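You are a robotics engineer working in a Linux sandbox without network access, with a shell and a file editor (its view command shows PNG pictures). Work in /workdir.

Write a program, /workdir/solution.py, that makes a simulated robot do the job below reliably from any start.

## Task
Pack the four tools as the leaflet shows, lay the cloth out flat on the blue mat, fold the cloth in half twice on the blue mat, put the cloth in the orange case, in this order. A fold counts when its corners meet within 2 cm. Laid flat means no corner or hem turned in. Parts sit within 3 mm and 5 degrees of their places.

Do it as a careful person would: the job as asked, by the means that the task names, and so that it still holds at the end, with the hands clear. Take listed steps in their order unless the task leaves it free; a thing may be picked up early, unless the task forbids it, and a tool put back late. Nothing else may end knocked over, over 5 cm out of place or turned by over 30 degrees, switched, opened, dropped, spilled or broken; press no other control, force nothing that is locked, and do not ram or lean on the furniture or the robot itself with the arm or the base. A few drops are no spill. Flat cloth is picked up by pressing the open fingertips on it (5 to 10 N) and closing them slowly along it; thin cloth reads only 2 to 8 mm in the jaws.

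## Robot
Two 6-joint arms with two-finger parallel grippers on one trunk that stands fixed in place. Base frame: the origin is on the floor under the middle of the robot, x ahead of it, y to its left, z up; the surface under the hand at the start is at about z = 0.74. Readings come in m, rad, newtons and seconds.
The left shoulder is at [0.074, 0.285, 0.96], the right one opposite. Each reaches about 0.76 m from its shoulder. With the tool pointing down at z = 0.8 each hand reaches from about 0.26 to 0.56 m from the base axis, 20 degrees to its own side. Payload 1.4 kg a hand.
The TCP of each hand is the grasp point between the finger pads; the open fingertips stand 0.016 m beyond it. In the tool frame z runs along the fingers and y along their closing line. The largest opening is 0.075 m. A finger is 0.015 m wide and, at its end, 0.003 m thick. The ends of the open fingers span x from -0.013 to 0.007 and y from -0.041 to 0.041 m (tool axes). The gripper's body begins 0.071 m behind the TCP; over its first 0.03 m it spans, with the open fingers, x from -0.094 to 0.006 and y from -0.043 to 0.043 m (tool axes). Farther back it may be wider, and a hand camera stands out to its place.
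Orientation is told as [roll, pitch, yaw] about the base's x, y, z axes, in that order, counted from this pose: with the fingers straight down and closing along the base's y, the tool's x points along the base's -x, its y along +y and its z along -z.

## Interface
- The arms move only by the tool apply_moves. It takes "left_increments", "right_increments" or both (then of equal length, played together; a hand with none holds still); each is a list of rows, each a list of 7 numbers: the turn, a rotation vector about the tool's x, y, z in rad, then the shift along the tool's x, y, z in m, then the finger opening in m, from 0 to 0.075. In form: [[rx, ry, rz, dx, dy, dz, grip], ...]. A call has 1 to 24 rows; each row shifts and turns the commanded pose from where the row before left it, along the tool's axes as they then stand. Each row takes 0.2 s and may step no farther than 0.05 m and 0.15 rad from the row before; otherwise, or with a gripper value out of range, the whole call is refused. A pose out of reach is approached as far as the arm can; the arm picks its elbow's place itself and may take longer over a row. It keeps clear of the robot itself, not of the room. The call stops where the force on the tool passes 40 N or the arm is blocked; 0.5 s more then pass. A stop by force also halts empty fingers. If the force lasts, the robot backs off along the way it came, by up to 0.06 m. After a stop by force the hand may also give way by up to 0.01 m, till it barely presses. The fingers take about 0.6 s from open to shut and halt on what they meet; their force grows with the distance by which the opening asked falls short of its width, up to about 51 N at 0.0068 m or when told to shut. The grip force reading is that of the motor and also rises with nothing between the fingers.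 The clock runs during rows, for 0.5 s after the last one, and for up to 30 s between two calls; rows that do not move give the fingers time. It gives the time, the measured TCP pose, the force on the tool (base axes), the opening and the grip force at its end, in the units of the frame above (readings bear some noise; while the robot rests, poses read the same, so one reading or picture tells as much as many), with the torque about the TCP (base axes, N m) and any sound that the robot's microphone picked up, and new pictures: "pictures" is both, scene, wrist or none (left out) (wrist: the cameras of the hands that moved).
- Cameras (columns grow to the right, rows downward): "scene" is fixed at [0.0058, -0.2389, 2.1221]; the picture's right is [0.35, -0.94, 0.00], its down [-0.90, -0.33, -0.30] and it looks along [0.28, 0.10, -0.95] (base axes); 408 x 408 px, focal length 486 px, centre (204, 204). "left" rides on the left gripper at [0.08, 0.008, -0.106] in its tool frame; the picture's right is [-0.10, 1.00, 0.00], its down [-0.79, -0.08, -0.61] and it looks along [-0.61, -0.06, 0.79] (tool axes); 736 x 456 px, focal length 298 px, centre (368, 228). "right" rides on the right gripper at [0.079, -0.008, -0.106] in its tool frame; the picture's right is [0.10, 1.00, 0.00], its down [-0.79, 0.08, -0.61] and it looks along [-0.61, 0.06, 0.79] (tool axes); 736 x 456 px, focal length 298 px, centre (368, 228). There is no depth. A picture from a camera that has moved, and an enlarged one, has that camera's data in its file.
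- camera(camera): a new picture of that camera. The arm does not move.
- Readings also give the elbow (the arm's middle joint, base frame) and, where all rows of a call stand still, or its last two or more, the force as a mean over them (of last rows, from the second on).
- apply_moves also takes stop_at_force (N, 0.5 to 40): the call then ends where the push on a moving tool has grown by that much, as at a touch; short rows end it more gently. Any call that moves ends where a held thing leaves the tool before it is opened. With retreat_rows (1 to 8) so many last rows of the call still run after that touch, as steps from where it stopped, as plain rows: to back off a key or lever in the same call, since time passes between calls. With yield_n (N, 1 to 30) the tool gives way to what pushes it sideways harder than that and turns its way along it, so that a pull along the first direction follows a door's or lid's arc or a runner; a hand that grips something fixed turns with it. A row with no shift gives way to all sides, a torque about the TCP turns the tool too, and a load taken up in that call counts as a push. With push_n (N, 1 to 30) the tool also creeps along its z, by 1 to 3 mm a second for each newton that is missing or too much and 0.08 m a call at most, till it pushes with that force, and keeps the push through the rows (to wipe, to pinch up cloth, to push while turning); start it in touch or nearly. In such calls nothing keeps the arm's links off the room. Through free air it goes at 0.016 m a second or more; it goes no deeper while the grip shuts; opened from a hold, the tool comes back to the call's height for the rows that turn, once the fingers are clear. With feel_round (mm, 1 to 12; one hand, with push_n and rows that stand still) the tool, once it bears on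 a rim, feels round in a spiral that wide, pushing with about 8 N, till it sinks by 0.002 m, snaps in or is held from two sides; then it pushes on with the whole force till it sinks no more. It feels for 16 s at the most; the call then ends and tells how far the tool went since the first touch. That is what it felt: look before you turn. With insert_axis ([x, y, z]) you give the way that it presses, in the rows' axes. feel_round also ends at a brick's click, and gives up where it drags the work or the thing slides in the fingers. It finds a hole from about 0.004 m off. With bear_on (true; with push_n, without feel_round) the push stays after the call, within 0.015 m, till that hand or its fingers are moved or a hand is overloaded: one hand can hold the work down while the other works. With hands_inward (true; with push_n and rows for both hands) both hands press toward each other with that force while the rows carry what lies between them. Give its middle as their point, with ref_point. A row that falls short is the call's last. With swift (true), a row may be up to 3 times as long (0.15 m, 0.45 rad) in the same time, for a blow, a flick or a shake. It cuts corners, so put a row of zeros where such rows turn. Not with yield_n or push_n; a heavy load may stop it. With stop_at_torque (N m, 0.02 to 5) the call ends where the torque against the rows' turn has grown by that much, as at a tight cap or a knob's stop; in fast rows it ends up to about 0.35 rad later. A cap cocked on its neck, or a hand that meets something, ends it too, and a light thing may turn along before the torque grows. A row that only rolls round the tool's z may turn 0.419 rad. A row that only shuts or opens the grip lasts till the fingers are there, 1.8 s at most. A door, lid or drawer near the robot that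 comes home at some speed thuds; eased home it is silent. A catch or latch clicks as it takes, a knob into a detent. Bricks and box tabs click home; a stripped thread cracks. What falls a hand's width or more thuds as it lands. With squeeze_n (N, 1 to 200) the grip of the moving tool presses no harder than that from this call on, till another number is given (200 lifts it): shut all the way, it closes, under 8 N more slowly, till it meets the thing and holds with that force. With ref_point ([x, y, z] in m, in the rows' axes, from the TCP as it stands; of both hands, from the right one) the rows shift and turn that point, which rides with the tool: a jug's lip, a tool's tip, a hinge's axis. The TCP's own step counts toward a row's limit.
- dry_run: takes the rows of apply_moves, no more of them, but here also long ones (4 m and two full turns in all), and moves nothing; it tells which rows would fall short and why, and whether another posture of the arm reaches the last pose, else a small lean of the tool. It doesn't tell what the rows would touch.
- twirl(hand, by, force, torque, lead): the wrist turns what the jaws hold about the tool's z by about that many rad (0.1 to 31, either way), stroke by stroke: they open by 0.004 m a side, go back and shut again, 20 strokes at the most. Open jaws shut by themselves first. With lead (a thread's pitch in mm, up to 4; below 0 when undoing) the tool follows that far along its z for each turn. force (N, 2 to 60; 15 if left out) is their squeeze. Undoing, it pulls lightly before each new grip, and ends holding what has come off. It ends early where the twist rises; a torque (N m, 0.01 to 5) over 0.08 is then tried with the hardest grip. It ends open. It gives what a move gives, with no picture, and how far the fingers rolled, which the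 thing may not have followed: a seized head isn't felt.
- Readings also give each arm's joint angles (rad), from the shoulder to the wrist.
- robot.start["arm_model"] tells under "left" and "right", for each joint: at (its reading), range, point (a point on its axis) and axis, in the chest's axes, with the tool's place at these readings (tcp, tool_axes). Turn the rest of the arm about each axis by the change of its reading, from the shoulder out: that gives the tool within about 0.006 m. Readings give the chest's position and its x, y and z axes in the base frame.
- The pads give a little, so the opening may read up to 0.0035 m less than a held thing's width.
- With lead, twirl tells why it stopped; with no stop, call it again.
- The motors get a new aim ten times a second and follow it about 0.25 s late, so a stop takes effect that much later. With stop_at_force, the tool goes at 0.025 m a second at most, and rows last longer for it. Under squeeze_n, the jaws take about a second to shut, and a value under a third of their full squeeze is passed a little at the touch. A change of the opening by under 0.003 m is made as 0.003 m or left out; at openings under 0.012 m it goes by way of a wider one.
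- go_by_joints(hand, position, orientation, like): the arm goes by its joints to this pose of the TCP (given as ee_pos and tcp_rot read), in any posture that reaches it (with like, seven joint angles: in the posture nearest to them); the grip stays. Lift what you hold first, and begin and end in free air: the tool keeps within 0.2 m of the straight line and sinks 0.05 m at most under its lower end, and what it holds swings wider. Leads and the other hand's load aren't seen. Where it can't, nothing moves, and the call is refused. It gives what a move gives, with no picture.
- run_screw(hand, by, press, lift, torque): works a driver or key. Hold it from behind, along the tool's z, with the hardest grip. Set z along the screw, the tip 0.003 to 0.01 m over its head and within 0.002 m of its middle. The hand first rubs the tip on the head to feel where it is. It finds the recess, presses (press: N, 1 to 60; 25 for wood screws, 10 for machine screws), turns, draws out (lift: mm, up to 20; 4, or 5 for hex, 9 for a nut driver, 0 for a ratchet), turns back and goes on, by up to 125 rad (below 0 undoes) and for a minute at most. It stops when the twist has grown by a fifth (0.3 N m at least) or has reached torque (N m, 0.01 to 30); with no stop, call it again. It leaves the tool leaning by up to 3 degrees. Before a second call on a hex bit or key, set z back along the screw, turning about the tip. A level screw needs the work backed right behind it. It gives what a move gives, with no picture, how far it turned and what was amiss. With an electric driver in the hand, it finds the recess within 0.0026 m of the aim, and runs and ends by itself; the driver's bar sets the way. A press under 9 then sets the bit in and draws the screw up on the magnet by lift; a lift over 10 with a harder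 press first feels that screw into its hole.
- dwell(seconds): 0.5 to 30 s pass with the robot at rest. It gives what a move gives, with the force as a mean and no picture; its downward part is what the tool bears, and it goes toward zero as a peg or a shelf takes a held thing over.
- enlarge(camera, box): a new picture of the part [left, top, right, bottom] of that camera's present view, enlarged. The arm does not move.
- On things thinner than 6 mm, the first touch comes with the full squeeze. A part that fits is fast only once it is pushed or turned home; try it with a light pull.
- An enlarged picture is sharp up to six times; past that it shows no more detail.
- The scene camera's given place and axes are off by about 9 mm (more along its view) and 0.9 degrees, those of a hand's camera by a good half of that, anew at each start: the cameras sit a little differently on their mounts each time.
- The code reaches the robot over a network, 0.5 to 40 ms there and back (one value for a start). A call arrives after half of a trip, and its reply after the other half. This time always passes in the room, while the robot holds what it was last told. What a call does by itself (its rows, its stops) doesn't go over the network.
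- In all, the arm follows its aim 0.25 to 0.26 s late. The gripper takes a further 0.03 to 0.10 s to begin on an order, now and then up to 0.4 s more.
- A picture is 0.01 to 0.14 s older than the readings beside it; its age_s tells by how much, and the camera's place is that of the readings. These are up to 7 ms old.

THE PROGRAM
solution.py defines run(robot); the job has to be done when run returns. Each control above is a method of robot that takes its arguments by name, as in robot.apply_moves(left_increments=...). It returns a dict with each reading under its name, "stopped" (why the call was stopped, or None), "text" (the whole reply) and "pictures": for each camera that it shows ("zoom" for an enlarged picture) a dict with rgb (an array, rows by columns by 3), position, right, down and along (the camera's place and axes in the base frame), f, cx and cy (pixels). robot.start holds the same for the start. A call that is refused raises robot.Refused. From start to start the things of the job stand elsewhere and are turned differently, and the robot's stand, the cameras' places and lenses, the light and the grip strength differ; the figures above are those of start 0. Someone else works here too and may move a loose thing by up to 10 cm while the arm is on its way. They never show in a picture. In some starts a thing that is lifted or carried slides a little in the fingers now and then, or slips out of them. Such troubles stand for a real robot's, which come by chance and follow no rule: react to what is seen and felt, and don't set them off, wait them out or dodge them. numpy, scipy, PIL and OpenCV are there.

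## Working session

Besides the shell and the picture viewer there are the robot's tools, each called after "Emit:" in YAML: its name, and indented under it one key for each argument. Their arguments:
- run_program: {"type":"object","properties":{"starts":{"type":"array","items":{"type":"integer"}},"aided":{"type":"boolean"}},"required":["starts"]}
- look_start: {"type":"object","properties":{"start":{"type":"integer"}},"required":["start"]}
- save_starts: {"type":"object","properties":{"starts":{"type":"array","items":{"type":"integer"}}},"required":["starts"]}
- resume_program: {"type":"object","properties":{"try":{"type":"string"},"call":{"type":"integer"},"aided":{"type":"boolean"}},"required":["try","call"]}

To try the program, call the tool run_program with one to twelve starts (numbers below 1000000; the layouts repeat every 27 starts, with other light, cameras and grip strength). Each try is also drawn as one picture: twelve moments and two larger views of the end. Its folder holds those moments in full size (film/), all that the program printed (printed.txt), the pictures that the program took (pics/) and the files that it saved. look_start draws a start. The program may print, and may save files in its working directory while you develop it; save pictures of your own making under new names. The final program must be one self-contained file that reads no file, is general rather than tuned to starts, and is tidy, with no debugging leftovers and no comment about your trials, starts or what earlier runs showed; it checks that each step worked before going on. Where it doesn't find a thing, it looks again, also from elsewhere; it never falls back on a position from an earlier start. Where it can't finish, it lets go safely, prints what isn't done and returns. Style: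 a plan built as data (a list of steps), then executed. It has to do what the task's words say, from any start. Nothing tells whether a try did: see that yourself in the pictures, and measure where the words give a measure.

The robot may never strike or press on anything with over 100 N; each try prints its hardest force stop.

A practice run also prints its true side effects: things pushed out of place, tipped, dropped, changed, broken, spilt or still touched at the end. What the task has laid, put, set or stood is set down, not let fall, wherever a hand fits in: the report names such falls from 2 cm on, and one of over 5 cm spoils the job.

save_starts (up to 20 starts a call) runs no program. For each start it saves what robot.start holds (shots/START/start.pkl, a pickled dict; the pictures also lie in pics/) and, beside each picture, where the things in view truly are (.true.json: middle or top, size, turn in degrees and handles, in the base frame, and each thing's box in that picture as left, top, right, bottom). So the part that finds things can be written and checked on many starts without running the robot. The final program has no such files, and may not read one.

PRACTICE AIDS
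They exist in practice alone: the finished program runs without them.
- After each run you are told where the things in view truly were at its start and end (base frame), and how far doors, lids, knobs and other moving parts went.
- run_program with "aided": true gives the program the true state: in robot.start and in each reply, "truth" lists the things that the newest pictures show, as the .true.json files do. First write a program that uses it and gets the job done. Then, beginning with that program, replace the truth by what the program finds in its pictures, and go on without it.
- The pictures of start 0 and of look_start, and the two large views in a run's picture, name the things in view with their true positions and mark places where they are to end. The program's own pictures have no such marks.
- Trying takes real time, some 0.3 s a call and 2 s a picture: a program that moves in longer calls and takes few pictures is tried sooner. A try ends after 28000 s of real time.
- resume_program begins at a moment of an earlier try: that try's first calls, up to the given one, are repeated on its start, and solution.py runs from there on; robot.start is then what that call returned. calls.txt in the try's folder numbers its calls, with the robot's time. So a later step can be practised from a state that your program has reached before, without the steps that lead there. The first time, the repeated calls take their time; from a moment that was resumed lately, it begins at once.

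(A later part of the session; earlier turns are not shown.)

```bash
cd /workdir/dev; cat src/70_cloth.py
```

```text
# ------------------------------------------------------- handling the cloth

HEM = 0.008
WIDE, WIDEST, FIRM = 0.044, 0.072, 18.0
PINCH_TRIES = ((0.042, FIRM), (WIDE, FIRM), (0.052, FIRM))
# Shares of the way and of the height by which a hanging cloth is laid; on so round an arc its lower edge trails.
LAYING_ARC = ((0.0, 1.03), (0.18, 0.93), (0.37, 0.8), (0.6, 0.57), (0.81, 0.26), (0.93, 0.05), (1.0, 0.0))
DOUBLED_ARC = ((0.0, 1.0), (0.25, 0.9), (0.5, 0.72), (0.72, 0.45), (0.88, 0.14), (1.0, 0.0))
# Places (x, y to the hand's side, z) and headings from which the hands watch a mat whose middle is at x = 0.41.
WATCHES = ((0.285, 0.115, 1.0, 0.0), (0.50, 0.14, 0.92, -1.5))


class Pinch:
    """A place to take the cloth, closing along a line give or take play.

    From a side, the outer finger stands just inside spot and does all the closing; else spot is their middle.
    The fingers may stand up to leeway from there so as to be wholly on the cloth.
    """

    def __init__(self, hand, spot, closing, wide_side=(0, 0), from_side=False, play=0.5, leeway=0.012, tilt=0.0):
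        self.hand, self.spot, self.closing, self.wide_side = hand, spot, closing, np.asarray(wide_side)
        self.from_side, self.play, self.leeway, self.tilt = from_side, play, leeway, tilt

    def middle(self, width):
        return self.spot + self.from_side * self.closing * (width / 2 + HEM)

    def pose(self, middle, heading, tilt):
        R = aim(heading, tilt)
        return at(np.broadcast_to(middle, R.shape[:-2] + (2,)), MAT_Z + TOE * np.abs(np.sin(tilt))) - TIP * R[..., 2], R

    def draw(self, R, width):
        """The hand's shift while it closes, which leaves the inner finger and the cloth under it at rest."""
        return self.from_side * np.sign(R[..., :2, 1] @ self.closing)[..., None] * R[..., 1] * width / 2

    def awkwardness(self, heading, tilt):
        turn = wrap(heading - bearing(left_of(self.closing)), np.pi)
        return (0.4 * (turn / self.play) ** 2 + (tilt - self.tilt) ** 2
                + 0.5 * (norm(self.wide_side) - along(heading) @ self.wide_side))


def plan_pinches(rig, sheet, pinches, width=PINCH_TRIES[0][0], stroke=(0.0, 0.0), force=10.0):
    """Poses by hand for one pinch or for two at once; None if there is no room for them."""
    middles = [pinch.middle(width) for pinch in pinches]

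    def poses(angles):
        return {pinch.hand: pinch.pose(middles[k], *parts(angles[..., k, :])) for k, pinch in enumerate(pinches)}

    def lack(angles):
        postures, commands = {}, {}
        for pinch, (p, R) in zip(pinches, poses(angles).values()):
            arm = rig.arms[pinch.hand]
            q = arm.joints_for(np.array([p + 0.035 * UP, p, p + pinch.draw(R, width) + at(stroke, 0.0)]), R)
            postures[pinch.hand], commands[pinch.hand] = q, np.concatenate([q[:1], arm.strained(q[1:], -force * UP)])
        return rig.lack(postures, width, gap=0.014, slack=0.05, commands=commands).max(0)

    def cost(angles):
        return 6 * lack(angles) ** 2 + sum(pinch.awkwardness(*parts(angles[..., k, :])) for k, pinch in enumerate(pinches))

    choices = [[(bearing(pinch.closing) + side * np.pi / 2, tilt) for side in (-1, 1) for tilt in (-0.45, -0.2, 0, 0.2, 0.45)]
               for pinch in pinches]
    best = minimise(cost, list(itertools.product(*choices)), [[pinch.play, 0.2] for pinch in pinches], count=60)
    middles = [middle + sheet.footing(pose, width, pinch.leeway)
               for middle, pinch, pose in zip(middles, pinches, poses(best).values())]
    if lack(best) > 0.6:
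        best = minimise(cost, [best], 0.08, rounds=3, count=60)
    DBG.log("plan", np.round(np.degrees(best)).tolist(), round(lack(best), 2), round(cost(best), 2))  #dbg
    return poses(best) if lack(best) < 0.8 and cost(best) < 7 else None


def press_down(rig, poses, newtons, exactly=False):
    """From just above, set the fingertips down at poses and press; exactly, by trial touches that show how far they miss."""
    def pressing(force):
        return {hand: (*rig.arms[hand].pressing(p - misses[hand], R, force), None) for hand, (p, R) in poses.items()}

    def descent():
        return [{hand: (p - misses[hand] + height * UP, R, None) for hand, (p, R) in poses.items()}
                for height in (0.014, 0.004)] + [pressing(3.0)]

    misses, stops = dict.fromkeys(poses, np.zeros(3)), None
    for _ in range(2 * exactly):
        rig.trace(descent(), step=0.02, rest=1)
        errors = {hand: at(rig.arms[hand].pose[0] - p, 0.0) for hand, (p, R) in poses.items()}
        DBG.log("touch", {h: np.round(e[:2] * 1000, 1).tolist() for h, e in errors.items()})  #dbg
        if max(map(norm, errors.values())) < 0.0023:
            stops = []
            break
        misses = {hand: misses[hand] + 0.9 * np.clip(errors[hand], -0.012, 0.012) for hand in poses}
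    rig.trace((descent() if stops is None else stops) + [pressing(newtons)], step=0.02, rest=1)
    DBG.log("pressed", newtons, {h: np.round((rig.arms[h].pose[0] - poses[h][0]) * 1000).tolist() for h in poses})  #dbg


def close_on_cloth(rig, poses, draws, width, force):
    """Shut the pressing fingers; if the robot stops, press again before going on."""
    def pressing(shares, grip):
        return {hand: (*rig.arms[hand].pressing(p + shares[hand] * draws[hand], R, force, 100 * draws[hand]), grip)
                for hand, (p, R) in poses.items()}

    poses = {hand: (at(rig.arms[hand].pose[0], p[2]), R) for hand, (p, R) in poses.items()}
    for _ in range(3):
        rows = 1 + int(max(rig.arms[hand].grip for hand in poses) / 0.0065) * any(draw.any() for draw in draws.values())
        if rig.trace([pressing(dict.fromkeys(poses, 1.0), 0.0)], rows=rows, rest=2):
            break
        rig.trace([pressing({hand: 1 - rig.arms[hand].grip / width for hand in poses}, None)], rows=2)
    DBG.log("shut", {h: (rig.arms[h].opening, np.round((rig.arms[h].pose[0] - poses[h][0] - draws[h]) * 1000).tolist()) for h in poses})  #dbg


def take_cloth(rig, sheet, pinches, tries=PINCH_TRIES, exactly=False):
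    """Pinch the cloth and lift it a little."""
    for width, force in tries:
        poses = plan_pinches(rig, sheet, pinches, width, force=force)
        if poses is None:
            break
        rig.travel({hand: (p + 0.035 * UP, R, width) for hand, (p, R) in poses.items()}, rest=1)
        sheet = sheet.trimmed([rig.look(hand, learn=False) for hand in poses], 0.94 if exactly else 0.5)
        for pinch in pinches:
            p, R = poses[pinch.hand]
            poses[pinch.hand] = p + at(sheet.footing((p, R), width, pinch.leeway), 0.0), R
        press_down(rig, poses, force, exactly)
        close_on_cloth(rig, poses, {pinch.hand: pinch.draw(poses[pinch.hand][1], width) for pinch in pinches}, width, force)
        rig.shift(poses, 0.025 * UP, step=0.02, rest=1)
        DBG.log("PINCH", width, {h: (rig.arms[h].opening, np.round(np.degrees(attitude(R)[:2])).tolist(), np.round(p[:2], 3).tolist()) for h, (p, R) in poses.items()})  #dbg
        pinches = [pinch for pinch in pinches if not rig.arms[pinch.hand].holding]
        if not pinches:
            return
    raise Trouble("the cloth could not be pinched")


def carry_cloth(rig, stops, **options):
    """Take the cloth through stops of {hand: (fingertips, heading)}."""
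    rig.carry([{hand: (tip, (heading, 0, 0)) for hand, (tip, heading) in stop.items()} for stop in stops], **options)
    if not all(rig.arms[hand].holding for hand in stops[0]):
        raise Trouble("the cloth slipped out of the fingers")


def run_up(rig, end, way, depth):
    """Where the hands begin to draw out a hanging cloth along the base's x axis."""
    return np.array([np.clip(end[0] - way[0] * (depth + 0.06), 0.235, rig.mat[0] + 0.21), end[1]])


def lay_out(rig, depth, start, end, across, doubled=False):
    """Let the cloth hang to a depth between the hands, and draw it out while their middle goes from start to end.

    The left hand ends to the across side. A doubled cloth is lifted clear before it is moved; any other is pulled taut.
    """
    def hands_line():
        return (rig.arms["left"].tip - rig.arms["right"].tip)[:2]

    def stop(point, span, share=1.0):
        half = at(along(bearing(line) + share * turn) * span / 2, 0.0)
        return {hand: (point + SIDE[hand] * half, headings[hand] + share * turn) for hand in SIDE}

    middle, line = (rig.arms["left"].tip + rig.arms["right"].tip) / 2, hands_line()
    turn = wrap(bearing(across) - bearing(line))
    headings = {hand: attitude(arm.pose[1])[0] for hand, arm in rig.arms.items()}
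    span, top, floor, stops = norm(line), MAT_Z + depth + 0.045, 0.024, []
    if doubled:
        span, middle[2], floor = span + 0.004, top - 0.015, 0.011
        stops = [stop(middle, span, 0.0)]
    for u in np.linspace(0.15, 1, 6):
        point = at(middle[:2] + (start - middle[:2]) * u ** 2, middle[2] + (top - middle[2]) * np.sin(u * np.pi / 2))
        stops.append(stop(point, span, min(1.0, 1.3 * u)))
    carry_cloth(rig, stops, rest=2)
    for _ in range(0 if doubled else 4):
        span = norm(hands_line()) + 0.055
        carry_cloth(rig, [stop(at(start, top), span)], step=0.012, rest=1)
        DBG.log("stretch", round(span, 3), round(norm(hands_line()), 3))  #dbg
        if span - norm(hands_line()) > 0.024 or span > 1.4 * CLOTH:
            span = norm(hands_line()) + 0.016
            break
    DBG.cloth("hung")  #dbg
    carry_cloth(rig, [stop(at(start + share * (end - start), MAT_Z + floor + height * (depth + 0.007 - floor)), span)
                      for share, height in (DOUBLED_ARC if doubled else LAYING_ARC)], step=0.028)
    DBG.cloth("laid")  #dbg
    return norm(hands_line())


def topple_ridge(rig, hands, outward, **options):
    """Open so that the inner finger stays and then brushes the pinched ridge over."""
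    rig.shift(hands, at(0.02 * outward, 0.003), grip=0.04, rows=4, rest=1, **options)
    rig.shift(hands, at(0.025 * outward, 0.006), at(0.03 * outward, 0.06), step=0.018, **options)
    DBG.cloth("released")  #dbg


def press_hem_flat(rig, sheet, outward, width=0.046, force=6.0):
    """Set the pinched corners down, press them, and open while drawing them outward."""
    stroke = (width / 2 + 0.012) * outward
    starts = {hand: arm.tip[:2] - 0.012 * outward for hand, arm in rig.arms.items()}
    poses = plan_pinches(rig, sheet, [Pinch(hand, start + stroke, outward, -8 * rig.arms[hand].pose[1][:2, 0], play=0.6, leeway=0.0)
                                      for hand, start in starts.items()], width)
    if poses is None:
        return topple_ridge(rig, SIDE, outward)
    rig.trace([{hand: (*rig.arms[hand].pressing(p - at(stroke, 0.0), R, force), 0.0) for hand, (p, R) in poses.items()}],
              step=0.012, rest=1)
    rig.trace([{hand: (*rig.arms[hand].pressing(p, R, force, 2.0 * outward), width) for hand, (p, R) in poses.items()}],
              rows=8, rest=2)
    rig.shift(SIDE, 0.06 * UP, step=0.025)
    DBG.cloth("released")  #dbg


def unpinch(rig, width=0.044):
    """Set pinched ridges down and spread them again."""
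    poses = {hand: arm.pressing(arm.pose[0] + (MAT_Z + 0.004 - arm.tip[2]) * UP, arm.pose[1], 5.0)
             for hand, arm in rig.arms.items() if arm.holding}
    if poses:
        rig.trace([{hand: (*pose, None) for hand, pose in poses.items()}], step=0.015)
        rig.trace([{hand: (*pose, width) for hand, pose in poses.items()}], rows=5, rest=1)
        rig.shift(poses, 0.05 * UP)


def lift_hands(rig, hands):
    for hand in hands:
        if rig.arms[hand].tip[2] < MAT_Z + 0.05:
            rig.shift([hand], (MAT_Z + 0.085 - rig.arms[hand].tip[2]) * UP)


def put_cloth_down(rig):
    """Lower whatever the hands still hold of the cloth onto the mat, and let go."""
    rig.recover()
    holding = {hand: arm for hand, arm in rig.arms.items() if arm.holding}
    lift_hands(rig, [hand for hand in SIDE if hand not in holding])
    if any(arm.tip[2] > MAT_Z + 0.05 for arm in holding.values()):
        for hand in SIDE.keys() - holding:
            rig.park(hand)
        middle = np.mean([arm.tip[:2] for arm in holding.values()], 0)
        shift = site_on_mat(rig, np.maximum(middle, [0.36, -1.0]), 0.1) - middle
        rig.carry([{hand: (arm.tip + share * at(shift, MAT_Z + 0.02 - arm.tip[2]), (attitude(arm.pose[1])[0], 0, 0))
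                    for hand, arm in holding.items()} for share in (0.25, 0.5, 0.75, 1.0)])
    unpinch(rig)


def patch_of_table(middle, half_x, half_y):
    spots = at(middle, MAT_Z) + box(np.linspace(-half_x, half_x, 5), np.linspace(-half_y, half_y, 5), (0,))
    return spots[spots[:, 0] > 0.19]


def complete_sheet(rig, views, hands):
    """The cloth's outline, with more views of whatever part of it is hidden."""
    sheet = Sheet(views)
    for _ in range(2):
        if len(sheet.hidden) < 12:
            break
        spots = at(sheet.hidden[::len(sheet.hidden) // 12], MAT_Z)
        hand = min(hands, key=lambda h: norm(spots.mean(0) - shoulder(h)))
        sheet = Sheet(sheet.views + [rig.survey(hand, spots, (0.25, 0.45), upright=2)])
    return sheet


def watch_mat(rig):
    """The cloth's outline as both hands see it from above the mat's near side and from above its far corners."""
    views = []
    for x, aside, z, heading in sorted(WATCHES, key=lambda watch: abs(watch[0] - rig.arms["left"].tip[0])):
        x += (rig.mat[0] - 0.41) * 3 * (x - 0.285)
        wishes = {hand: ([x, 0.8 * rig.mat[1] + side * aside, z], (side * heading, 0, 0)) for hand, side in SIDE.items()}
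        poses, _ = rig.posed(wishes, {hand: (None, aim(*angles)) for hand, (_, angles) in wishes.items()}, OPEN, gap=0.03)
        rig.travel({hand: (*pose, None) for hand, pose in poses.items()}, rest=1)
        views += [rig.look(hand) for hand in SIDE]
    try:
        return complete_sheet(rig, views, SIDE)
    except Trouble:
        return find_cloth(rig)


def watch_patch(rig, hand, patch):
    """The cloth's outline on a patch of the table, from two sides."""
    view = rig.survey(hand, patch, (0.25, 0.45), upright=2)
    return Sheet([view, rig.survey(hand, patch, (0.25, 0.45), upright=2, away_from=[view.p])])


def find_cloth(rig):
    """Look for the cloth beside the mat, on it and in the case."""
    for shift in ([0.0, 0.33], [0.0, 0.05], [-0.05, -0.28], [0.1, 0.45], [-0.05, 0.55]):
        hand = "left" if shift[1] > 0 else "right"
        rig.park(OTHER[hand])
        view = rig.survey(hand, patch_of_table(rig.mat[:2] + shift, 0.15, 0.17), (0.3, 0.5), upright=2)
        try:
            rough = Sheet([view])
        except Trouble:
            continue
        spots = at(rough.rim[::len(rough.rim) // 20], MAT_Z)
        return complete_sheet(rig, [view, rig.survey(hand, spots, (0.3, 0.5), upright=2, away_from=[view.p])], [hand])
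    raise Trouble("the cloth is nowhere to be seen")


# -------------------------------------------------------- spreading the cloth

def site_on_mat(rig, wanted, half, margin=0.022):
    """The place nearest to a wanted one at which a thing of some half size lies on the mat."""
    play = np.maximum(MAT_HALF - half - margin, 0)
    return np.clip(wanted, rig.mat[:2] - play, rig.mat[:2] + play)


def cloth_site(rig):
    return site_on_mat(rig, [0.40, max(0.0, 0.02 + rig.mat[1] / 2)], CLOTH / 2)


def hem_pinch(hand, corner, other_end, inward, doubled):
    """A pinch at one end of an edge whose ridge runs along that edge; farther in, it takes a doubled cloth's top layer."""
    deep = 0.022 * (doubled and corner.angle > 1.15)
    way = unit(other_end - corner.point)
    spot = corner.point + (0.014 + deep) * way + deep * inward
    return Pinch(hand, spot, inward, 0.3 * way, from_side=True, leeway=0.024)


def lay_by_hem(rig, sheet, way):
    """Lay the cloth, held at both ends of an edge, a little beyond its site. Gives the side that trailed."""
    hem, site = 0.048, cloth_site(rig)
    site[0] = np.clip(site[0] + 0.04 * way[0], 0.36, 0.44)
    end = site + way * (CLOTH / 2 - hem - 0.012)
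    lay_out(rig, CLOTH - hem, run_up(rig, end, way, CLOTH - hem), end, left_of(AHEAD))
    press_hem_flat(rig, sheet, way)
    return -way


def fetch_cloth(rig, sheet):
    """Lift the cloth straight up from in or beside the case, and draw it out on the mat."""
    rig.park("left")
    spots = sheet.spots(sheet.mask)[::20]
    room = np.min([block.distance(at(spots, MAT_Z + 0.01)) for block in rig.blocks[CASE.name]], 0)
    spot = spots[np.minimum(room - 0.03, sheet.depth(spots) - 0.01).argmax()]
    take_cloth(rig, sheet, [Pinch("right", spot, left_of(AHEAD), 0.5 * AHEAD, play=1.5)])
    x, y = 0.36, rig.mat[1]
    carry_cloth(rig, [{"right": (tip, 0.3)} for tip in (at(spot, 0.9), at(spot, 1.0), (0.34, spot[1], 1.14), (x, y - 0.1, 1.14),
                                                       (x, y - 0.03, 0.98), (x, y + 0.08, 0.8))])
    put_cloth_down(rig)


def open_crumple(rig, sheet, tried):
    """Find an edge of a crumpled cloth and lay it out by that edge. Gives the side that trailed.

    Drawn out by a tip, the cloth ends in a corner; spread between tip and corner, a third corner trails.
    """
    rig.park("right")
    tips = sorted(sheet.corners(), key=lambda c: min(c.flaw, 0.9 + 0.5 * c.angle) - 8 * norm(c.point - sheet.middle)
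                  + sum(norm(c.point - spot) < 0.03 for spot in tried))
    pinches = (Pinch("left", tip.point + 0.02 * tip.inward, left_of(tip.inward), -0.3 * tip.inward, play=1.0) for tip in tips)
    pinch = next((pinch for pinch in pinches if plan_pinches(rig, sheet, [pinch])), None)
    if pinch is None:
        raise Trouble("no tip of the cloth is in reach")
    tried.append(pinch.spot)
    take_cloth(rig, sheet, [pinch], ((0.040, 10.0),) + PINCH_TRIES[1:])
    left, y = rig.arms["left"], max(rig.mat[1] - 0.17, -0.13)
    heading = attitude(left.pose[1])[0]
    carry_cloth(rig, [{"left": stop} for stop in (
        (at(left.tip, 0.86), heading), ((0.18 + left.tip[0] / 2, left.tip[1], 1.02), heading / 2),
        ((0.36, (left.tip[1] + y) / 2, 1.13), 0.0), ((0.33, y + 0.04, 1.16), -0.3), ((0.32, y, 1.15), -0.4))], rest=2)
    carry_cloth(rig, [{"left": stop} for stop in (
        ((0.34, y + 0.07, 1.09), -0.2), ((0.38, y + 0.19, 0.99), 0.3), ((0.42, y + 0.3, 0.87), 0.8), ((0.45, y + 0.39, 0.77), 1.2))])
    DBG.cloth("drawn")  #dbg

    sheet = watch_patch(rig, "right", patch_of_table([0.35, y + 0.1], 0.09, 0.11))
    tail = Corner(sheet, int(norm(sheet.rim - left.tip[:2]).argmax()))
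    side = int(tail.lengths[1] > tail.lengths[0])
    edge = tail.stretches[side]
    spot = edge[min(len(edge) - 8, 25)] if len(edge) > 20 else tail.point
    inward = unit(unit(left.tip[:2] - spot) + (1 - 2 * side) * left_of(unit(edge[-1] - edge[0])))
    take_cloth(rig, sheet, [Pinch("right", spot + 0.02 * inward, left_of(inward), play=1.2, leeway=0.016)])
    y = max(rig.mat[1] + 0.03, 0.02)
    end = np.array([0.30, y])
    span = lay_out(rig, 0.22, run_up(rig, end, -AHEAD, 0.22), end, left_of(AHEAD))
    topple_ridge(rig, ["right"], -AHEAD)

    sheet = watch_patch(rig, "right", patch_of_table([0.46, y], 0.09, 0.13))
    corners = [c for c in sheet.corners() if norm(c.point - left.tip[:2]) > 0.15] or sheet.corners()
    apex = max(corners, key=lambda c: c.point[0] - 0.015 * min(c.flaw, 2) + 0.2 * min(norm(c.point - left.tip[:2]), CLOTH))
    DBG.log("apex", round(span, 3), np.round(apex.point, 3), round(apex.flaw, 1))  #dbg
    inward = left_of(unit(left.tip[:2] - apex.point))
    take_cloth(rig, sheet, [hem_pinch("right", apex, left.tip[:2], inward, span > 1.12 * CLOTH)])
    return lay_by_hem(rig, sheet, AHEAD)


def likely_edges(sheet, trailing):
    """Pairs of corners, with the cloth on their left, likeliest to be the ends of an edge first; not the one just held."""
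    hindmost = (sheet.rim @ trailing).max()
    edges = []
    for first, second in itertools.permutations(sheet.corners(), 2):
        ends = np.array([first.point, second.point])
        length, inward = norm(ends[1] - ends[0]), left_of(unit(ends[1] - ends[0]))
        beyond = ((ends[0] - sheet.rim) @ inward).max()
        doubt = (2 * abs(length - CLOTH) + 1.2 * beyond + 0.02 * (min(first.flaw, 2.5) + min(second.flaw, 2.5))
                 + 0.1 * (hindmost - ends @ trailing).sum() + 0.015 * abs(inward[1]) * (sheet.area > 0.8))
        if length > 0.19 and doubt < 0.3 and inward @ trailing < 0.7:
            edges.append((doubt, first, second))
    return [edge[1:] for edge in sorted(edges, key=lambda edge: edge[0])]


def lay_by_edge(rig, sheet, trailing, doubled):
    """Lift the cloth by both ends of an edge and lay it on its site. Gives the side that trailed, or None."""
    for ends in likely_edges(sheet, trailing)[:4]:
        inward = left_of(unit(ends[1].point - ends[0].point))
        shares = [(("right", "left"), AHEAD), (("left", "right"), -AHEAD)][::1 if inward[0] < 0 else -1]
        for hands, way in shares[:1 if abs(inward[0]) > 0.6 else 2]:
            pinches = [hem_pinch(hands[k], ends[k], ends[1 - k].point, inward, doubled) for k in (0, 1)]
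            if plan_pinches(rig, sheet, pinches, force=FIRM):
                DBG.log("edge", np.round([c.point for c in ends], 3).tolist(), doubled, way[0])  #dbg
                take_cloth(rig, sheet, pinches)
                return lay_by_hem(rig, sheet, way)
    return None


def slide_cloth(rig, sheet, stroke, width=0.07, force=4.5):
    """Press on the edge that faces a way and draw the cloth along, which unrolls what is turned under behind.

    Tells whether the hands had room for it.
    """
    way = unit(stroke)
    right, left = sheet.quad(way)[1:3]
    shares = ({hand: 0.5 + 0.35 * side * np.sign(way[0]) for hand, side in SIDE.items()} if abs(way[0]) > 0.7
              else {"left" if way[1] > 0 else "right": 0.5})
    poses = plan_pinches(rig, sheet, [Pinch(hand, right + share * (left - right) - 0.016 * way, unit(left - right), play=0.4, leeway=0.03)
                                      for hand, share in shares.items()], width, stroke + 0.02 * way, force)
    DBG.log("slide", np.round(stroke, 3), poses is not None)  #dbg
    if poses is None:
        return False
    rig.travel({hand: (p + 0.035 * UP, R, width) for hand, (p, R) in poses.items()})
    press_down(rig, poses, force)
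    rig.trace([{hand: (*rig.arms[hand].pressing(p + at(stroke, 0.0), R, force, 0.9 * force * way), None)
                for hand, (p, R) in poses.items()}], step=0.012, rest=1)
    DBG.log("stroke", round(norm(stroke), 3), [round((rig.arms[h].pose[0] - p)[:2] @ way, 3) for h, (p, R) in poses.items()])  #dbg
    rig.shift(poses, 0.04 * UP, step=0.025)
    DBG.cloth("stroked")  #dbg
    return True


def iron_corner(rig, sheet, corner, width=0.07, force=6.0):
    """Pin the cloth with one finger while the other strokes outward over a corner."""
    inward = unit(sheet.middle - corner)
    for hand in sorted(SIDE, key=lambda hand: norm(corner - shoulder(hand)[:2])):
        pinch = Pinch(hand, corner - 0.034 * inward, inward, from_side=True, leeway=0.0)
        poses = plan_pinches(rig, sheet, [pinch], width, force=force)
        DBG.log("iron", np.round(corner, 3), hand, poses is not None)  #dbg
        if poses is not None:
            p, R = poses[hand]
            start = p + 0.85 * pinch.draw(R, width)
            rig.travel({hand: (start + 0.035 * UP, R, 0.15 * width)})
            press_down(rig, {hand: (start, R)}, force)
            rig.go(hand, *rig.arms[hand].pressing(p, R, force, -2.0 * inward), width, rows=8, rest=2)
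            rig.shift([hand], 0.06 * UP, step=0.025)
            DBG.cloth("ironed")  #dbg
            return


def room_on_mat(rig, sheet, way):
    """How far the cloth can slide along one of the base's axes before it leaves the mat or comes under the trunk."""
    border = place((0, 0, -rig.mat[2]), sheet.rim - rig.mat[:2]) @ way
    room = np.abs(way) @ MAT_HALF - 0.003 - border.max()
    return min(room, sheet.rim[:, 0].min() - 0.195) if way[0] < 0 else room


def unevenness(sheet):
    """How far the outline is from a whole square; up to one, the cloth lies flat."""
    lengths, dents, bulges = sheet.sides()
    return max((1 - sheet.area) / 0.035, (CLOTH - lengths.min()) / 0.014, dents.max() / 0.009, bulges.max() / 0.013,
               -sheet.depth(sheet.square()).min() / 0.0105)


def shortfalls(sheet):
    """How much the cloth's outline is too short and too narrow."""
    square = sheet.square()
    return CLOTH - norm(np.roll(square, -1, 0) - square).reshape(2, 2).mean(0)


def lies_square(sheet):
    """Whether the cloth lies open and along the mat's sides, but for a hem or a corner."""
    lengths, frame = sheet.sides()[0], sheet.frame()
    return (sheet.area > 0.8 and lengths.min() > CLOTH - 0.075 and lengths.max() < CLOTH + 0.03
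            and abs(bearing(frame[1] - frame[0])) < 0.3)


def centring_stroke(rig, sheet):
    """The slide that brings a flat cloth onto its site, or None if it lies well there."""
    offset = cloth_site(rig) - sheet.middle
    for way in (AHEAD, -AHEAD, left_of(AHEAD), -left_of(AHEAD)):
        if room_on_mat(rig, sheet, -way) < 0 or offset @ way > 0.045:
            return np.clip(offset @ way + 0.005, 0.025, 0.06) * way
    return None


def smoothing_stroke(rig, sheet, way):
    """The slide that unrolls most: on along a way, or away from a side's hem or from the bluntest corner."""
    square, (_, dents, bulges), (short, narrow) = sheet.square(), sheet.sides(), shortfalls(sheet)
    if narrow > max(short, 0.012):
        way = left_of(AHEAD) * (1 if dents[0] + bulges[0] > dents[2] + bulges[2] else -1)
    elif short < 0.008:
        way = AHEAD * np.sign(sheet.middle - square[sheet.depth(square).argmin()])
    way = way if room_on_mat(rig, sheet, way) > 0.018 else -way
    DBG.log("smooth", round(short, 3), round(narrow, 3), way)  #dbg
    return min(room_on_mat(rig, sheet, way) + 0.004, 0.055) * way


class Spreading:
    """What has been done to the cloth since it was last a crumple."""

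    def __init__(self, rig):
        self.rig, self.tips, self.areas = rig, [], []
        self.trailing = self.way = -AHEAD
        self.just_laid, self.touches = False, []

    def slide(self, sheet, stroke):
        self.just_laid, self.way = False, unit(stroke) if stroke[0] else self.way
        self.touches.append("slide")
        return slide_cloth(self.rig, sheet, stroke)

    def smooth(self, sheet):
        """Slide the cloth and iron its corners by turns: the blunt ones, and those of a hem that has not unrolled."""
        square, hemmed = sheet.square(), shortfalls(sheet)[0] > 0.012
        curled = square[(sheet.depth(square) < -0.009) | hemmed & ((square - sheet.middle) @ self.trailing < 0)]
        if len(curled) == 0 or "slide" not in self.touches[-1:] or unevenness(sheet) > 4:
            return self.slide(sheet, smoothing_stroke(self.rig, sheet, self.way))
        self.touches.append("iron")
        for corner in curled:
            iron_corner(self.rig, sheet, corner)
        return True

    def lay(self, sheet):
        """Lay the cloth by an edge; where that has led nowhere, start afresh from a tip."""
        areas, hint = self.areas + [sheet.area], self.trailing * self.just_laid
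        self.areas, self.just_laid, self.touches, trailing = areas, False, [], None
        if sheet.middle[1] < self.rig.mat[1] - 0.13:
            return fetch_cloth(self.rig, sheet)
        stuck = len(areas) > 3 and sheet.area < min(0.6, max(areas[:-3]) + 0.05)
        if (np.abs(sheet.middle - self.rig.mat[:2]) < MAT_HALF).all() and not stuck:
            trailing = lay_by_edge(self.rig, sheet, hint, len(areas) > 1 and sheet.area < min(0.62, areas[-2] + 0.04))
        if trailing is None:
            self.areas, trailing = [], open_crumple(self.rig, sheet, self.tips)
        self.trailing, self.way, self.just_laid = trailing, trailing, True


def spread_cloth(rig):
    """Lay the cloth out and smooth it, again and again if need be, till its outline is a whole square on the mat."""
    spreading, look = Spreading(rig), find_cloth if rig.sheet is None else watch_mat
    for turn in range(30):
        try:
            rig.sheet = sheet = look(rig)
            look, touches = watch_mat, len(spreading.touches)
            DBG.checkpoint(sheet_views=[v.n for v in sheet.views], spreading={k: v for k, v in vars(spreading).items() if k != "rig"})  #dbg
            if lies_square(sheet) and unevenness(sheet) < 1 + 0.3 * (touches > 3) + max(turn - 14, 0) / 25:
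                stroke = centring_stroke(rig, sheet)
                if stroke is None:
                    DBG.log("FLAT"); DBG.cloth("flat")  #dbg
                    return
                helped = touches < 9 and spreading.slide(sheet, stroke)
            else:
                helped = lies_square(sheet) and touches < (6 if unevenness(sheet) < 3 else 3) and spreading.smooth(sheet)
            if not helped:
                spreading.lay(sheet)
        except Trouble as trouble:
            DBG.log("TROUBLE", trouble, where(trouble))  #dbg
            put_cloth_down(rig)
    raise Trouble("the cloth does not lie flat")
```

```bash
cd /workdir/dev; grep -n "def look" -A32 src/40_rig.py; grep -n "def register" -A48 src/20_vision.py; grep -n "def nudge" -A40 src/40_rig.py
```

```text
114:    def look(self, hand, learn=True, closely=False):
115-        """A picture from a hand's camera, or of the fingertips closely; placed by the arm's model and by the mat."""
116-        arm = self.arms[hand]
117-        if closely:
118-            picture = self.call("enlarge", camera=hand, box=FINGERTIP_WINDOW)["pictures"]["zoom"]
119-        else:
120-            picture = self.call("camera", camera=hand)["pictures"][hand]
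121-        view = View(picture, arm.gain)
122-        view.p, view.R, slopes = arm.camera(arm.q, arm.travel)
123-        other = self.arms[OTHER[hand]]
124-        links = [centre + box(*[(-radius, radius)] * 3) * 0.8 for centre, radius in zip(other.balls, BALL_RADII)]
125-        solids = arm.solids(False) + other.solids(True) + links[len(HAND_BALLS):] + [PLATFORM]
126-        view.blocked = grown(view.shadow(solids), view.f / 45)
127-        if learn and not closely and self.mat is not None:
128-            before = view.p, view.R  #dbg
129-            evidence = register(view, self.mat, slopes @ arm.spread @ slopes.T + 2 * VIEW_SPREAD)
130-            DBG.log("register", hand, evidence is not None, np.round((view.p - before[0]) * 1000, 1), np.round(np.degrees(log_rot(view.R @ before[1].T)), 2))  #dbg
131-            if evidence:
132-                arm.learn(view, evidence)
133-        DBG.view(hand, view, picture)  #dbg
134-        return view
135-
136-    def room(self, pose, balls, opening, blocks):
137-        """The least gap between an arm, in each of many postures, and some blocks."""
138-        p, R, count, gap = pose[0], pose[1], len(HAND_BALLS), np.ones(len(balls))
139-        for block in blocks:
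140-            gaps = block.distance(balls[:, :-3]) - BALL_RADII[:-3]
141-            of_hand = gaps[:, :count].min(1)
142-            near = of_hand < 0.025 + opening / 2
143-            of_hand[near] = block.distance(carried(hand_points(round(opening * 1000)), p[near], R[near])).min(1)
144-            gap = np.min([gap, of_hand, gaps[:, count:].min(1)], 0)
145-        return gap
146-
210:def register(view, mat, spread):
211-    """Move a view's camera till the mat's border fits; spread is the covariance of its pose before.
212-
213-    Returns the information matrix and the gradient that the border gives, or None.
214-    """
215-    border = mat_border(view)
216-    if len(border[0]) < 25:
217-        return None
218-    corners = at(place(mat, rectangle(MAT_HALF)), MAT_Z)
219-    outward = -left_of(unit(np.roll(corners, -1, 0) - corners)[:, :2])
220-    sights = view.sight(border[0])
221-    prior, moved, before = np.linalg.inv(spread), np.zeros(6), (view.p, view.R)
222-    first = 3 * view.f * np.sqrt(np.trace(spread[3:, 3:]))
223-    for scale in np.r_[np.geomspace(max(first / 2, 2), 1, 8), 1, 1]:
224-        spots, normals = border_on_table(view, border)
225-        side = (normals @ outward.T).argmax(1)
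226-        misfit, slopes = line_misfit(view, sights, corners[side], corners[(side + 1) % 4])
227-        weights = ((normals * outward[side]).sum(1) > 0.9) / (1 + (misfit / scale) ** 2) ** 2 / (1.5 * scale) ** 2
228-        information, gradient = slopes.T @ (slopes * weights[:, None]), slopes.T @ (weights * misfit)
229-        step = -np.linalg.solve(information + prior, gradient + prior @ moved)
230-        view.shift(step)
231-        moved += step
232-    if (np.abs(misfit) < 1).sum() < max(25, 0.4 * len(misfit)) or moved @ prior @ moved > 60:
233-        view.p, view.R = before
234-        return None
235-    return information, gradient + information @ step
236-
237-
93:    def nudge(self, hand, shift, rows):
94-        """Shift a hand's command, which keeps the offset at which the soft arm follows it."""
95-        arm = self.arms[hand]
96-        return self.follow({hand: [(arm.command[0] + share * shift, arm.command[1], arm.grip)
97-                                   for share in np.linspace(0, 1, rows + 1)[1:]]}, rest=1)
98-
99-    def settle(self, poses, within=0.0008, tries=4):
100-        """Correct the commands till the hands truly rest at their poses."""
101-        for _ in range(tries):
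102-            tracks = {}
103-            for hand, (p, R) in poses.items():
104-                arm = self.arms[hand]
105-                shift, turn = p - arm.pose[0], log_rot(R @ arm.pose[1].T)
106-                DBG.log("settle", hand, np.round(shift * 1000, 1), np.round(np.degrees(turn), 1))  #dbg
107-                if norm(shift) > within or norm(turn) > 20 * within:
108-                    share = min(0.9, 0.03 / (norm(shift) + 1e-9), 0.1 / (norm(turn) + 1e-9))
109-                    tracks[hand] = [(arm.command[0] + share * shift, exp_rot(share * turn) @ arm.command[1], arm.grip)]
110-            if not tracks:
111-                break
112-            self.follow(tracks)
113-
114-    def look(self, hand, learn=True, closely=False):
115-        """A picture from a hand's camera, or of the fingertips closely; placed by the arm's model and by the mat."""
116-        arm = self.arms[hand]
117-        if closely:
118-            picture = self.call("enlarge", camera=hand, box=FINGERTIP_WINDOW)["pictures"]["zoom"]
119-        else:
120-            picture = self.call("camera", camera=hand)["pictures"][hand]
121-        view = View(picture, arm.gain)
122-        view.p, view.R, slopes = arm.camera(arm.q, arm.travel)
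123-        other = self.arms[OTHER[hand]]
124-        links = [centre + box(*[(-radius, radius)] * 3) * 0.8 for centre, radius in zip(other.balls, BALL_RADII)]
125-        solids = arm.solids(False) + other.solids(True) + links[len(HAND_BALLS):] + [PLATFORM]
126-        view.blocked = grown(view.shadow(solids), view.f / 45)
127-        if learn and not closely and self.mat is not None:
128-            before = view.p, view.R  #dbg
129-            evidence = register(view, self.mat, slopes @ arm.spread @ slopes.T + 2 * VIEW_SPREAD)
130-            DBG.log("register", hand, evidence is not None, np.round((view.p - before[0]) * 1000, 1), np.round(np.degrees(log_rot(view.R @ before[1].T)), 2))  #dbg
131-            if evidence:
132-                arm.learn(view, evidence)
133-        DBG.view(hand, view, picture)  #dbg
```

```bash
cd /workdir/dev; sed -n 1,201p src/50_things.py
```

```text
# -------------------------------------------------- the tools and their case

FLOOR_Z, FOAM_Z, RIM_Z = 0.744, 0.772, 0.776
STANDING = np.diag([0.02, 0.02, 0.0005, 0.001, 0.001, 0.5])
LYING = np.diag([0.02, 0.02, 0.002, 0.03, 0.03, 0.5])


def disc(radius):
    return radius * along(np.linspace(0, 2 * np.pi, 24, endpoint=False))


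def prism(ring, low, high, taper=1.0):
    return np.vstack([at(ring, low), at(taper * ring, high)])


def rounded(solid, radius):
    return (solid[:, None] + radius * unit(box(*[(-1, 0, 1)] * 3))).reshape(-1, 3)


def standing(spot, yaw, z=TABLE_Z):
    return at(spot, z), rot_z(yaw)


def is_upright(pose):
    return pose[1][2, 2] > 0.9


def chained(first, second):
    """The pose that second, given in the frame of the pose first, has in the frame that first is given in."""
    return first[0] + turned(first[1], second[0]), first[1] @ second[1]


def inverted(pose):
    R = pose[1].swapaxes(-1, -2)
    return -turned(R, pose[0]), R


def beyond_hull(pixels, corners):
    """How far pixels lie outside the convex hull of some corners."""
    hull = corners[cv2.convexHull(corners.astype(np.float32), returnPoints=False)[:, 0]]
    normals = -left_of(unit(np.roll(hull, -1, 0) - hull))
    return (pixels @ normals.T - (hull * normals).sum(1)).max(1)


class Shape:
    """A thing that is known by its colour.

    Each of its layers, from the bottom up, tells whether it has that colour, and shows where all its solids show.
    It stands at about one of its yaws, or lies in about one of its rests.
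    """

    def __init__(self, name, colour, shade, layers, yaws, marks=None):
        self.name, self.colour, self.shade, self.layers, self.yaws = name, colour, np.array(shade, float), layers, yaws
        self.painted = [solids[0] for coloured, *solids in layers if coloured]
        self.marks, self.rests = self.painted if marks is None else marks, []

    def back_to_front(self, view, pose):
        return self.layers

    def beyond(self, view, pixels, pose):
        """How far pixels lie outside the coloured part."""
        distance = np.full(len(pixels), 1e3)
        for coloured, *solids in self.back_to_front(view, pose):
            solids = [np.maximum(carried(solid, *pose), [-9, -9, view.level]) for solid in solids]
            gap = np.max([beyond_hull(pixels, view.pixels(solid)) for solid in solids], 0)
            distance = np.minimum(distance, gap) if coloured else np.maximum(distance, -gap)
        return distance

    def border(self, view):
        """The pixels at which the colour ends."""
        points, normals = outline(view.mask(self.colour) & ~view.blocked, 2, holes=True)
        offsets = np.arange(-3, 3.1, 0.5)
        line = points[:, None] + offsets[:, None] * normals[:, None]
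        shift, _ = steepest(view.sample(view.rgb, line) @ self.shade, offsets)
        return (points + shift[:, None] * normals)[view.free(line).all(1)]

    def fit(self, views, pose, spread, reach=8.0):
        """The pose near a given one that fits the views best; the columns of spread are likely twists from it."""
        def moved(shares):
            twist = spread @ shares
            return pose[0] + twist[:3], exp_rot(twist[3:]) @ pose[1]

        def misfit(shares):
            return np.concatenate([self.beyond(view, border, moved(shares)) for view, border in zip(views, borders)])

        borders = [self.border(view) for view in views]
        borders = [border[np.abs(self.beyond(view, border, pose)) < 2.5 * reach] for view, border in zip(views, borders)]
        shares, prior = np.zeros(spread.shape[1]), np.eye(spread.shape[1])
        for scale in np.r_[np.geomspace(reach, 0.8, 8), 0.8, 0.8]:
            errors = misfit(shares)
            slopes = np.array([misfit(shares + 0.02 * way) - errors for way in prior]).T / 0.02
            weights = 1 / (1 + (errors / scale) ** 2) ** 2 / (2 * scale) ** 2
            shares -= np.linalg.solve(slopes.T @ (slopes * weights[:, None]) + prior, slopes.T @ (weights * errors) + shares)
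        return moved(shares)

    def match(self, views, pose):
        """How well the colour covers what it should in each view and nothing near it, from zero to one."""
        scores = []
        for view in views:
            corners = view.pixels(carried(np.vstack(self.painted), *pose))
            low, high = np.clip([corners.min(0) - 4, corners.max(0) + 4], 0, view.size)
            pixels = box(*np.linspace(low, high, 90).T, (0,))[:, :2]
            distance, seen = self.beyond(view, pixels, pose), view.sample(view.mask(self.colour), pixels) > 0.5
            near = view.free(pixels) & (distance < 8) & (np.abs(distance) > 0.7)
            scores.append((near & seen & (distance < 0)).sum() / max((near & (seen | (distance < 0))).sum(), 60))
        return np.array(scores)

    def locate(self, views, spots, stance, spread):
        """The best pose like a stance near one of many spots, and how well it matches from the best side to the worst."""
        def colour_at(points, spots):
            points = carried(points, *stance) + at(spots, TABLE_Z)[:, None]
            return np.mean([view.sample(view.mask(self.colour), view.pixels(points)) for view in views], 0)

        middles = np.concatenate([np.tile(mark.mean(0), (len(mark[::1 + len(mark) // 12]), 1)) for mark in self.marks])
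        offsets = np.concatenate([mark[::1 + len(mark) // 12] for mark in self.marks]) - middles
        near, size = spots[colour_at(np.unique(middles, axis=0), spots).max(1) > 0.3 / len(views)], norm(offsets).max()
        if not len(near):
            return None, np.zeros(len(views))
        votes = (colour_at(middles + 0.55 * offsets, near) - colour_at(middles + 1.4 * offsets + 0.008 * unit(offsets), near)).mean(1)
        best = (votes > votes.max() - 0.05) & (norm(near - near[votes.argmax()]) < 0.08)
        pose = chained(standing(near[best].mean(0), 0.0), stance)
        for reach in size * np.array([400, 130, 30]):
            slid = [(pose[0] + shift * at(pose[1][:, 0], 0.0), pose[1]) for shift in np.linspace(-1, 1, 5) * reach / 700]
            pose = self.fit(views, max(slid, key=lambda pose: self.match(views, pose).sum()), spread, 4 + reach)
        return pose, np.sort(self.match(views, pose))[::-1]

    def find(self, views, spots):
        """The thing's pose near one of many spots, or None if it is not seen well from two sides."""
        found = [self.locate(views, spots, standing((0, 0), yaw, 0.0), STANDING) for yaw in self.yaws]
        if max(scores[1] for _, scores in found) < 0.75:
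            found += [(pose, 0.85 * scores) for pose, scores in (self.locate(views, spots, rest, LYING) for rest in self.rests)]
        pose, scores = max(found, key=lambda candidate: candidate[1].sum())
        DBG.log("find", self.name, pose and (np.round(scores, 2), round(pose[1][2, 2], 1), DBG.off(self.name, pose)))  #dbg
        return pose if scores[0] > 0.65 and scores[1] > 0.55 else None


class Tool(Shape):
    """A tool whose foot is its frame's origin and whose longer side lies along x.

    Its body is made of rounded boxes (half length, half breadth, radius, top); it is gripped at a height where it
    has the given length and breadth. The pocket is its place in the case.
    """

    def __init__(self, name, colour, shade, layers, body, height, widths, pocket):
        self.round = widths[0] == widths[1]
        super().__init__(name, colour, shade, layers, [0.0] if self.round else np.radians([0, 45, 90, 135]))
        self.body, self.height, self.widths = body, height, widths
        self.pocket = standing(pocket, 0.0, FLOOR_Z - TABLE_Z)
        self.solids = [prism(disc(r) if r else rectangle((x, y)), 0.0, top) for x, y, r, top in body]
        self.points = np.vstack([LATTICE @ box((-x - r, x + r), (-y - r, y + r), (0, top)) for x, y, r, top in body])
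        for roll, yaw in itertools.product([np.pi / 2, 0.0][:2 - self.round], np.arange(8) * np.pi / 4):
            R = rot_z(yaw) @ rot_y(np.pi / 2) @ rot_z(roll)
            self.rests.append((-(self.points @ R[2]).min() * UP - height * R[:, 2], R))

    def back_to_front(self, view, pose):
        return sorted(self.layers, key=lambda layer: -abs(layer[1][:, 2].mean() - (view.p - pose[0]) @ pose[1][:, 2]))

    def blocks(self, pose):
        p, R = pose
        if is_upright(pose):
            return [Block((*p[:2], bearing(R[:, 0])), (x, y), p[2] + top, radius=r) for x, y, r, top in self.body]
        points = carried(self.points, *pose)
        half = np.ptp(points @ rot_z(bearing(R[:, 2])), axis=0)[:2] / 2
        return [Block((*points.mean(0)[:2], bearing(R[:, 2])), half, points[:, 2].max())]


TOOLS = [
    Tool("screen spray", is_navy, (0, -1.5, 1),
         [(False, prism(disc(0.0172), 0.0, 0.0295)), (True, prism(disc(0.0173), 0.0295, 0.0675)),
          (False, prism(disc(0.0172), 0.0675, 0.082, 0.55)), (True, prism(disc(0.0094), 0.082, 0.1055))],
         [(0, 0, 0.0175, 0.08), (0, 0, 0.0095, 0.106)], 0.056, (0.034, 0.034), (0.1397, 0.0777)),
    Tool("module puller", is_red, (1, -1, 0),
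         [(False, prism(rectangle((0.025, 0.016)), 0.0, 0.0144)), (True, prism(rectangle((0.0085, 0.0058)), 0.0144, 0.047)),
          (True, rounded(prism(rectangle((0.0257, 0.0053)), 0.051, 0.060), 0.004))],
         [(0.025, 0.016, 0, 0.014), (0.03, 0.0095, 0, 0.064)], 0.056, (0.060, 0.018), (0.1397, 0.0194)),
    Tool("dusting brush", is_green, (-1, 1, 0),
         [(True, prism(rectangle((0.020, 0.006)), 0.0, 0.0575)), (False, prism(rectangle((0.0205, 0.0065)), 0.0575, 0.09))],
         [(0.0205, 0.0065, 0, 0.09)], 0.058, (0.041, 0.013), (0.1397, -0.0338)),
    Tool("pocket torch", is_purple, (0, -1, 1),
         [(False, prism(disc(0.013), 0.0, 0.030, 0.8)), (True, prism(disc(0.010), 0.030, 0.080)),
          (False, prism(disc(0.0058), 0.080, 0.084))],
         [(0, 0, 0.013, 0.084)], 0.062, (0.020, 0.020), (0.1397, -0.0795)),
]

# The case's origin lies under the middle of its free floor; its foam insert lies toward +x.
CASE = Shape("service case", is_orange, (1, 0, -1),
             [(True, box((-0.106, 0.180), (-0.106, 0.106), (0.0, 0.036))),
              (False, box((0.102, 0.176), (-0.102, 0.102), (0.004, 0.032)), box((-0.102, 0.176), (-0.102, 0.102), (0.036,)))],
             np.radians([-20, 0, 20]), [prism(disc(0.12), 0.004, 0.004)])
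CASE_WALLS = (((0.037, 0.104), (0.143, 0.002), RIM_Z), ((0.037, -0.104), (0.143, 0.002), RIM_Z),
              ((-0.104, 0), (0.002, 0.106), RIM_Z), ((0.178, 0), (0.002, 0.106), RIM_Z), ((0.139, 0), (0.037, 0.102), FOAM_Z))

# The leaflet is known by the orange drawings on its leaning face.
LEAFLET_HALF, LEAFLET_TOP, LEAFLET_LEAN = (0.0965, 0.21), 1.005, 0.61
LEAFLET = Shape("case leaflet", is_orange, (1, 0, -1), [
    (True, np.array([[rise * np.sin(LEAFLET_LEAN) - LEAFLET_HALF[0], y, rise * np.cos(LEAFLET_LEAN)] for y, rise in drawing]))
    for drawing in (((-0.163, 0.020), (-0.090, 0.020), (-0.092, 0.093), (-0.166, 0.093)),
                    ((0.092, 0.053), (0.047, 0.096), (-0.040, 0.083), (0.023, 0.025)),
                    ((0.210, 0.195), (0.190, 0.218), (0.125, 0.212), (0.166, 0.175)))], np.radians([-10, 0, 10]))
```

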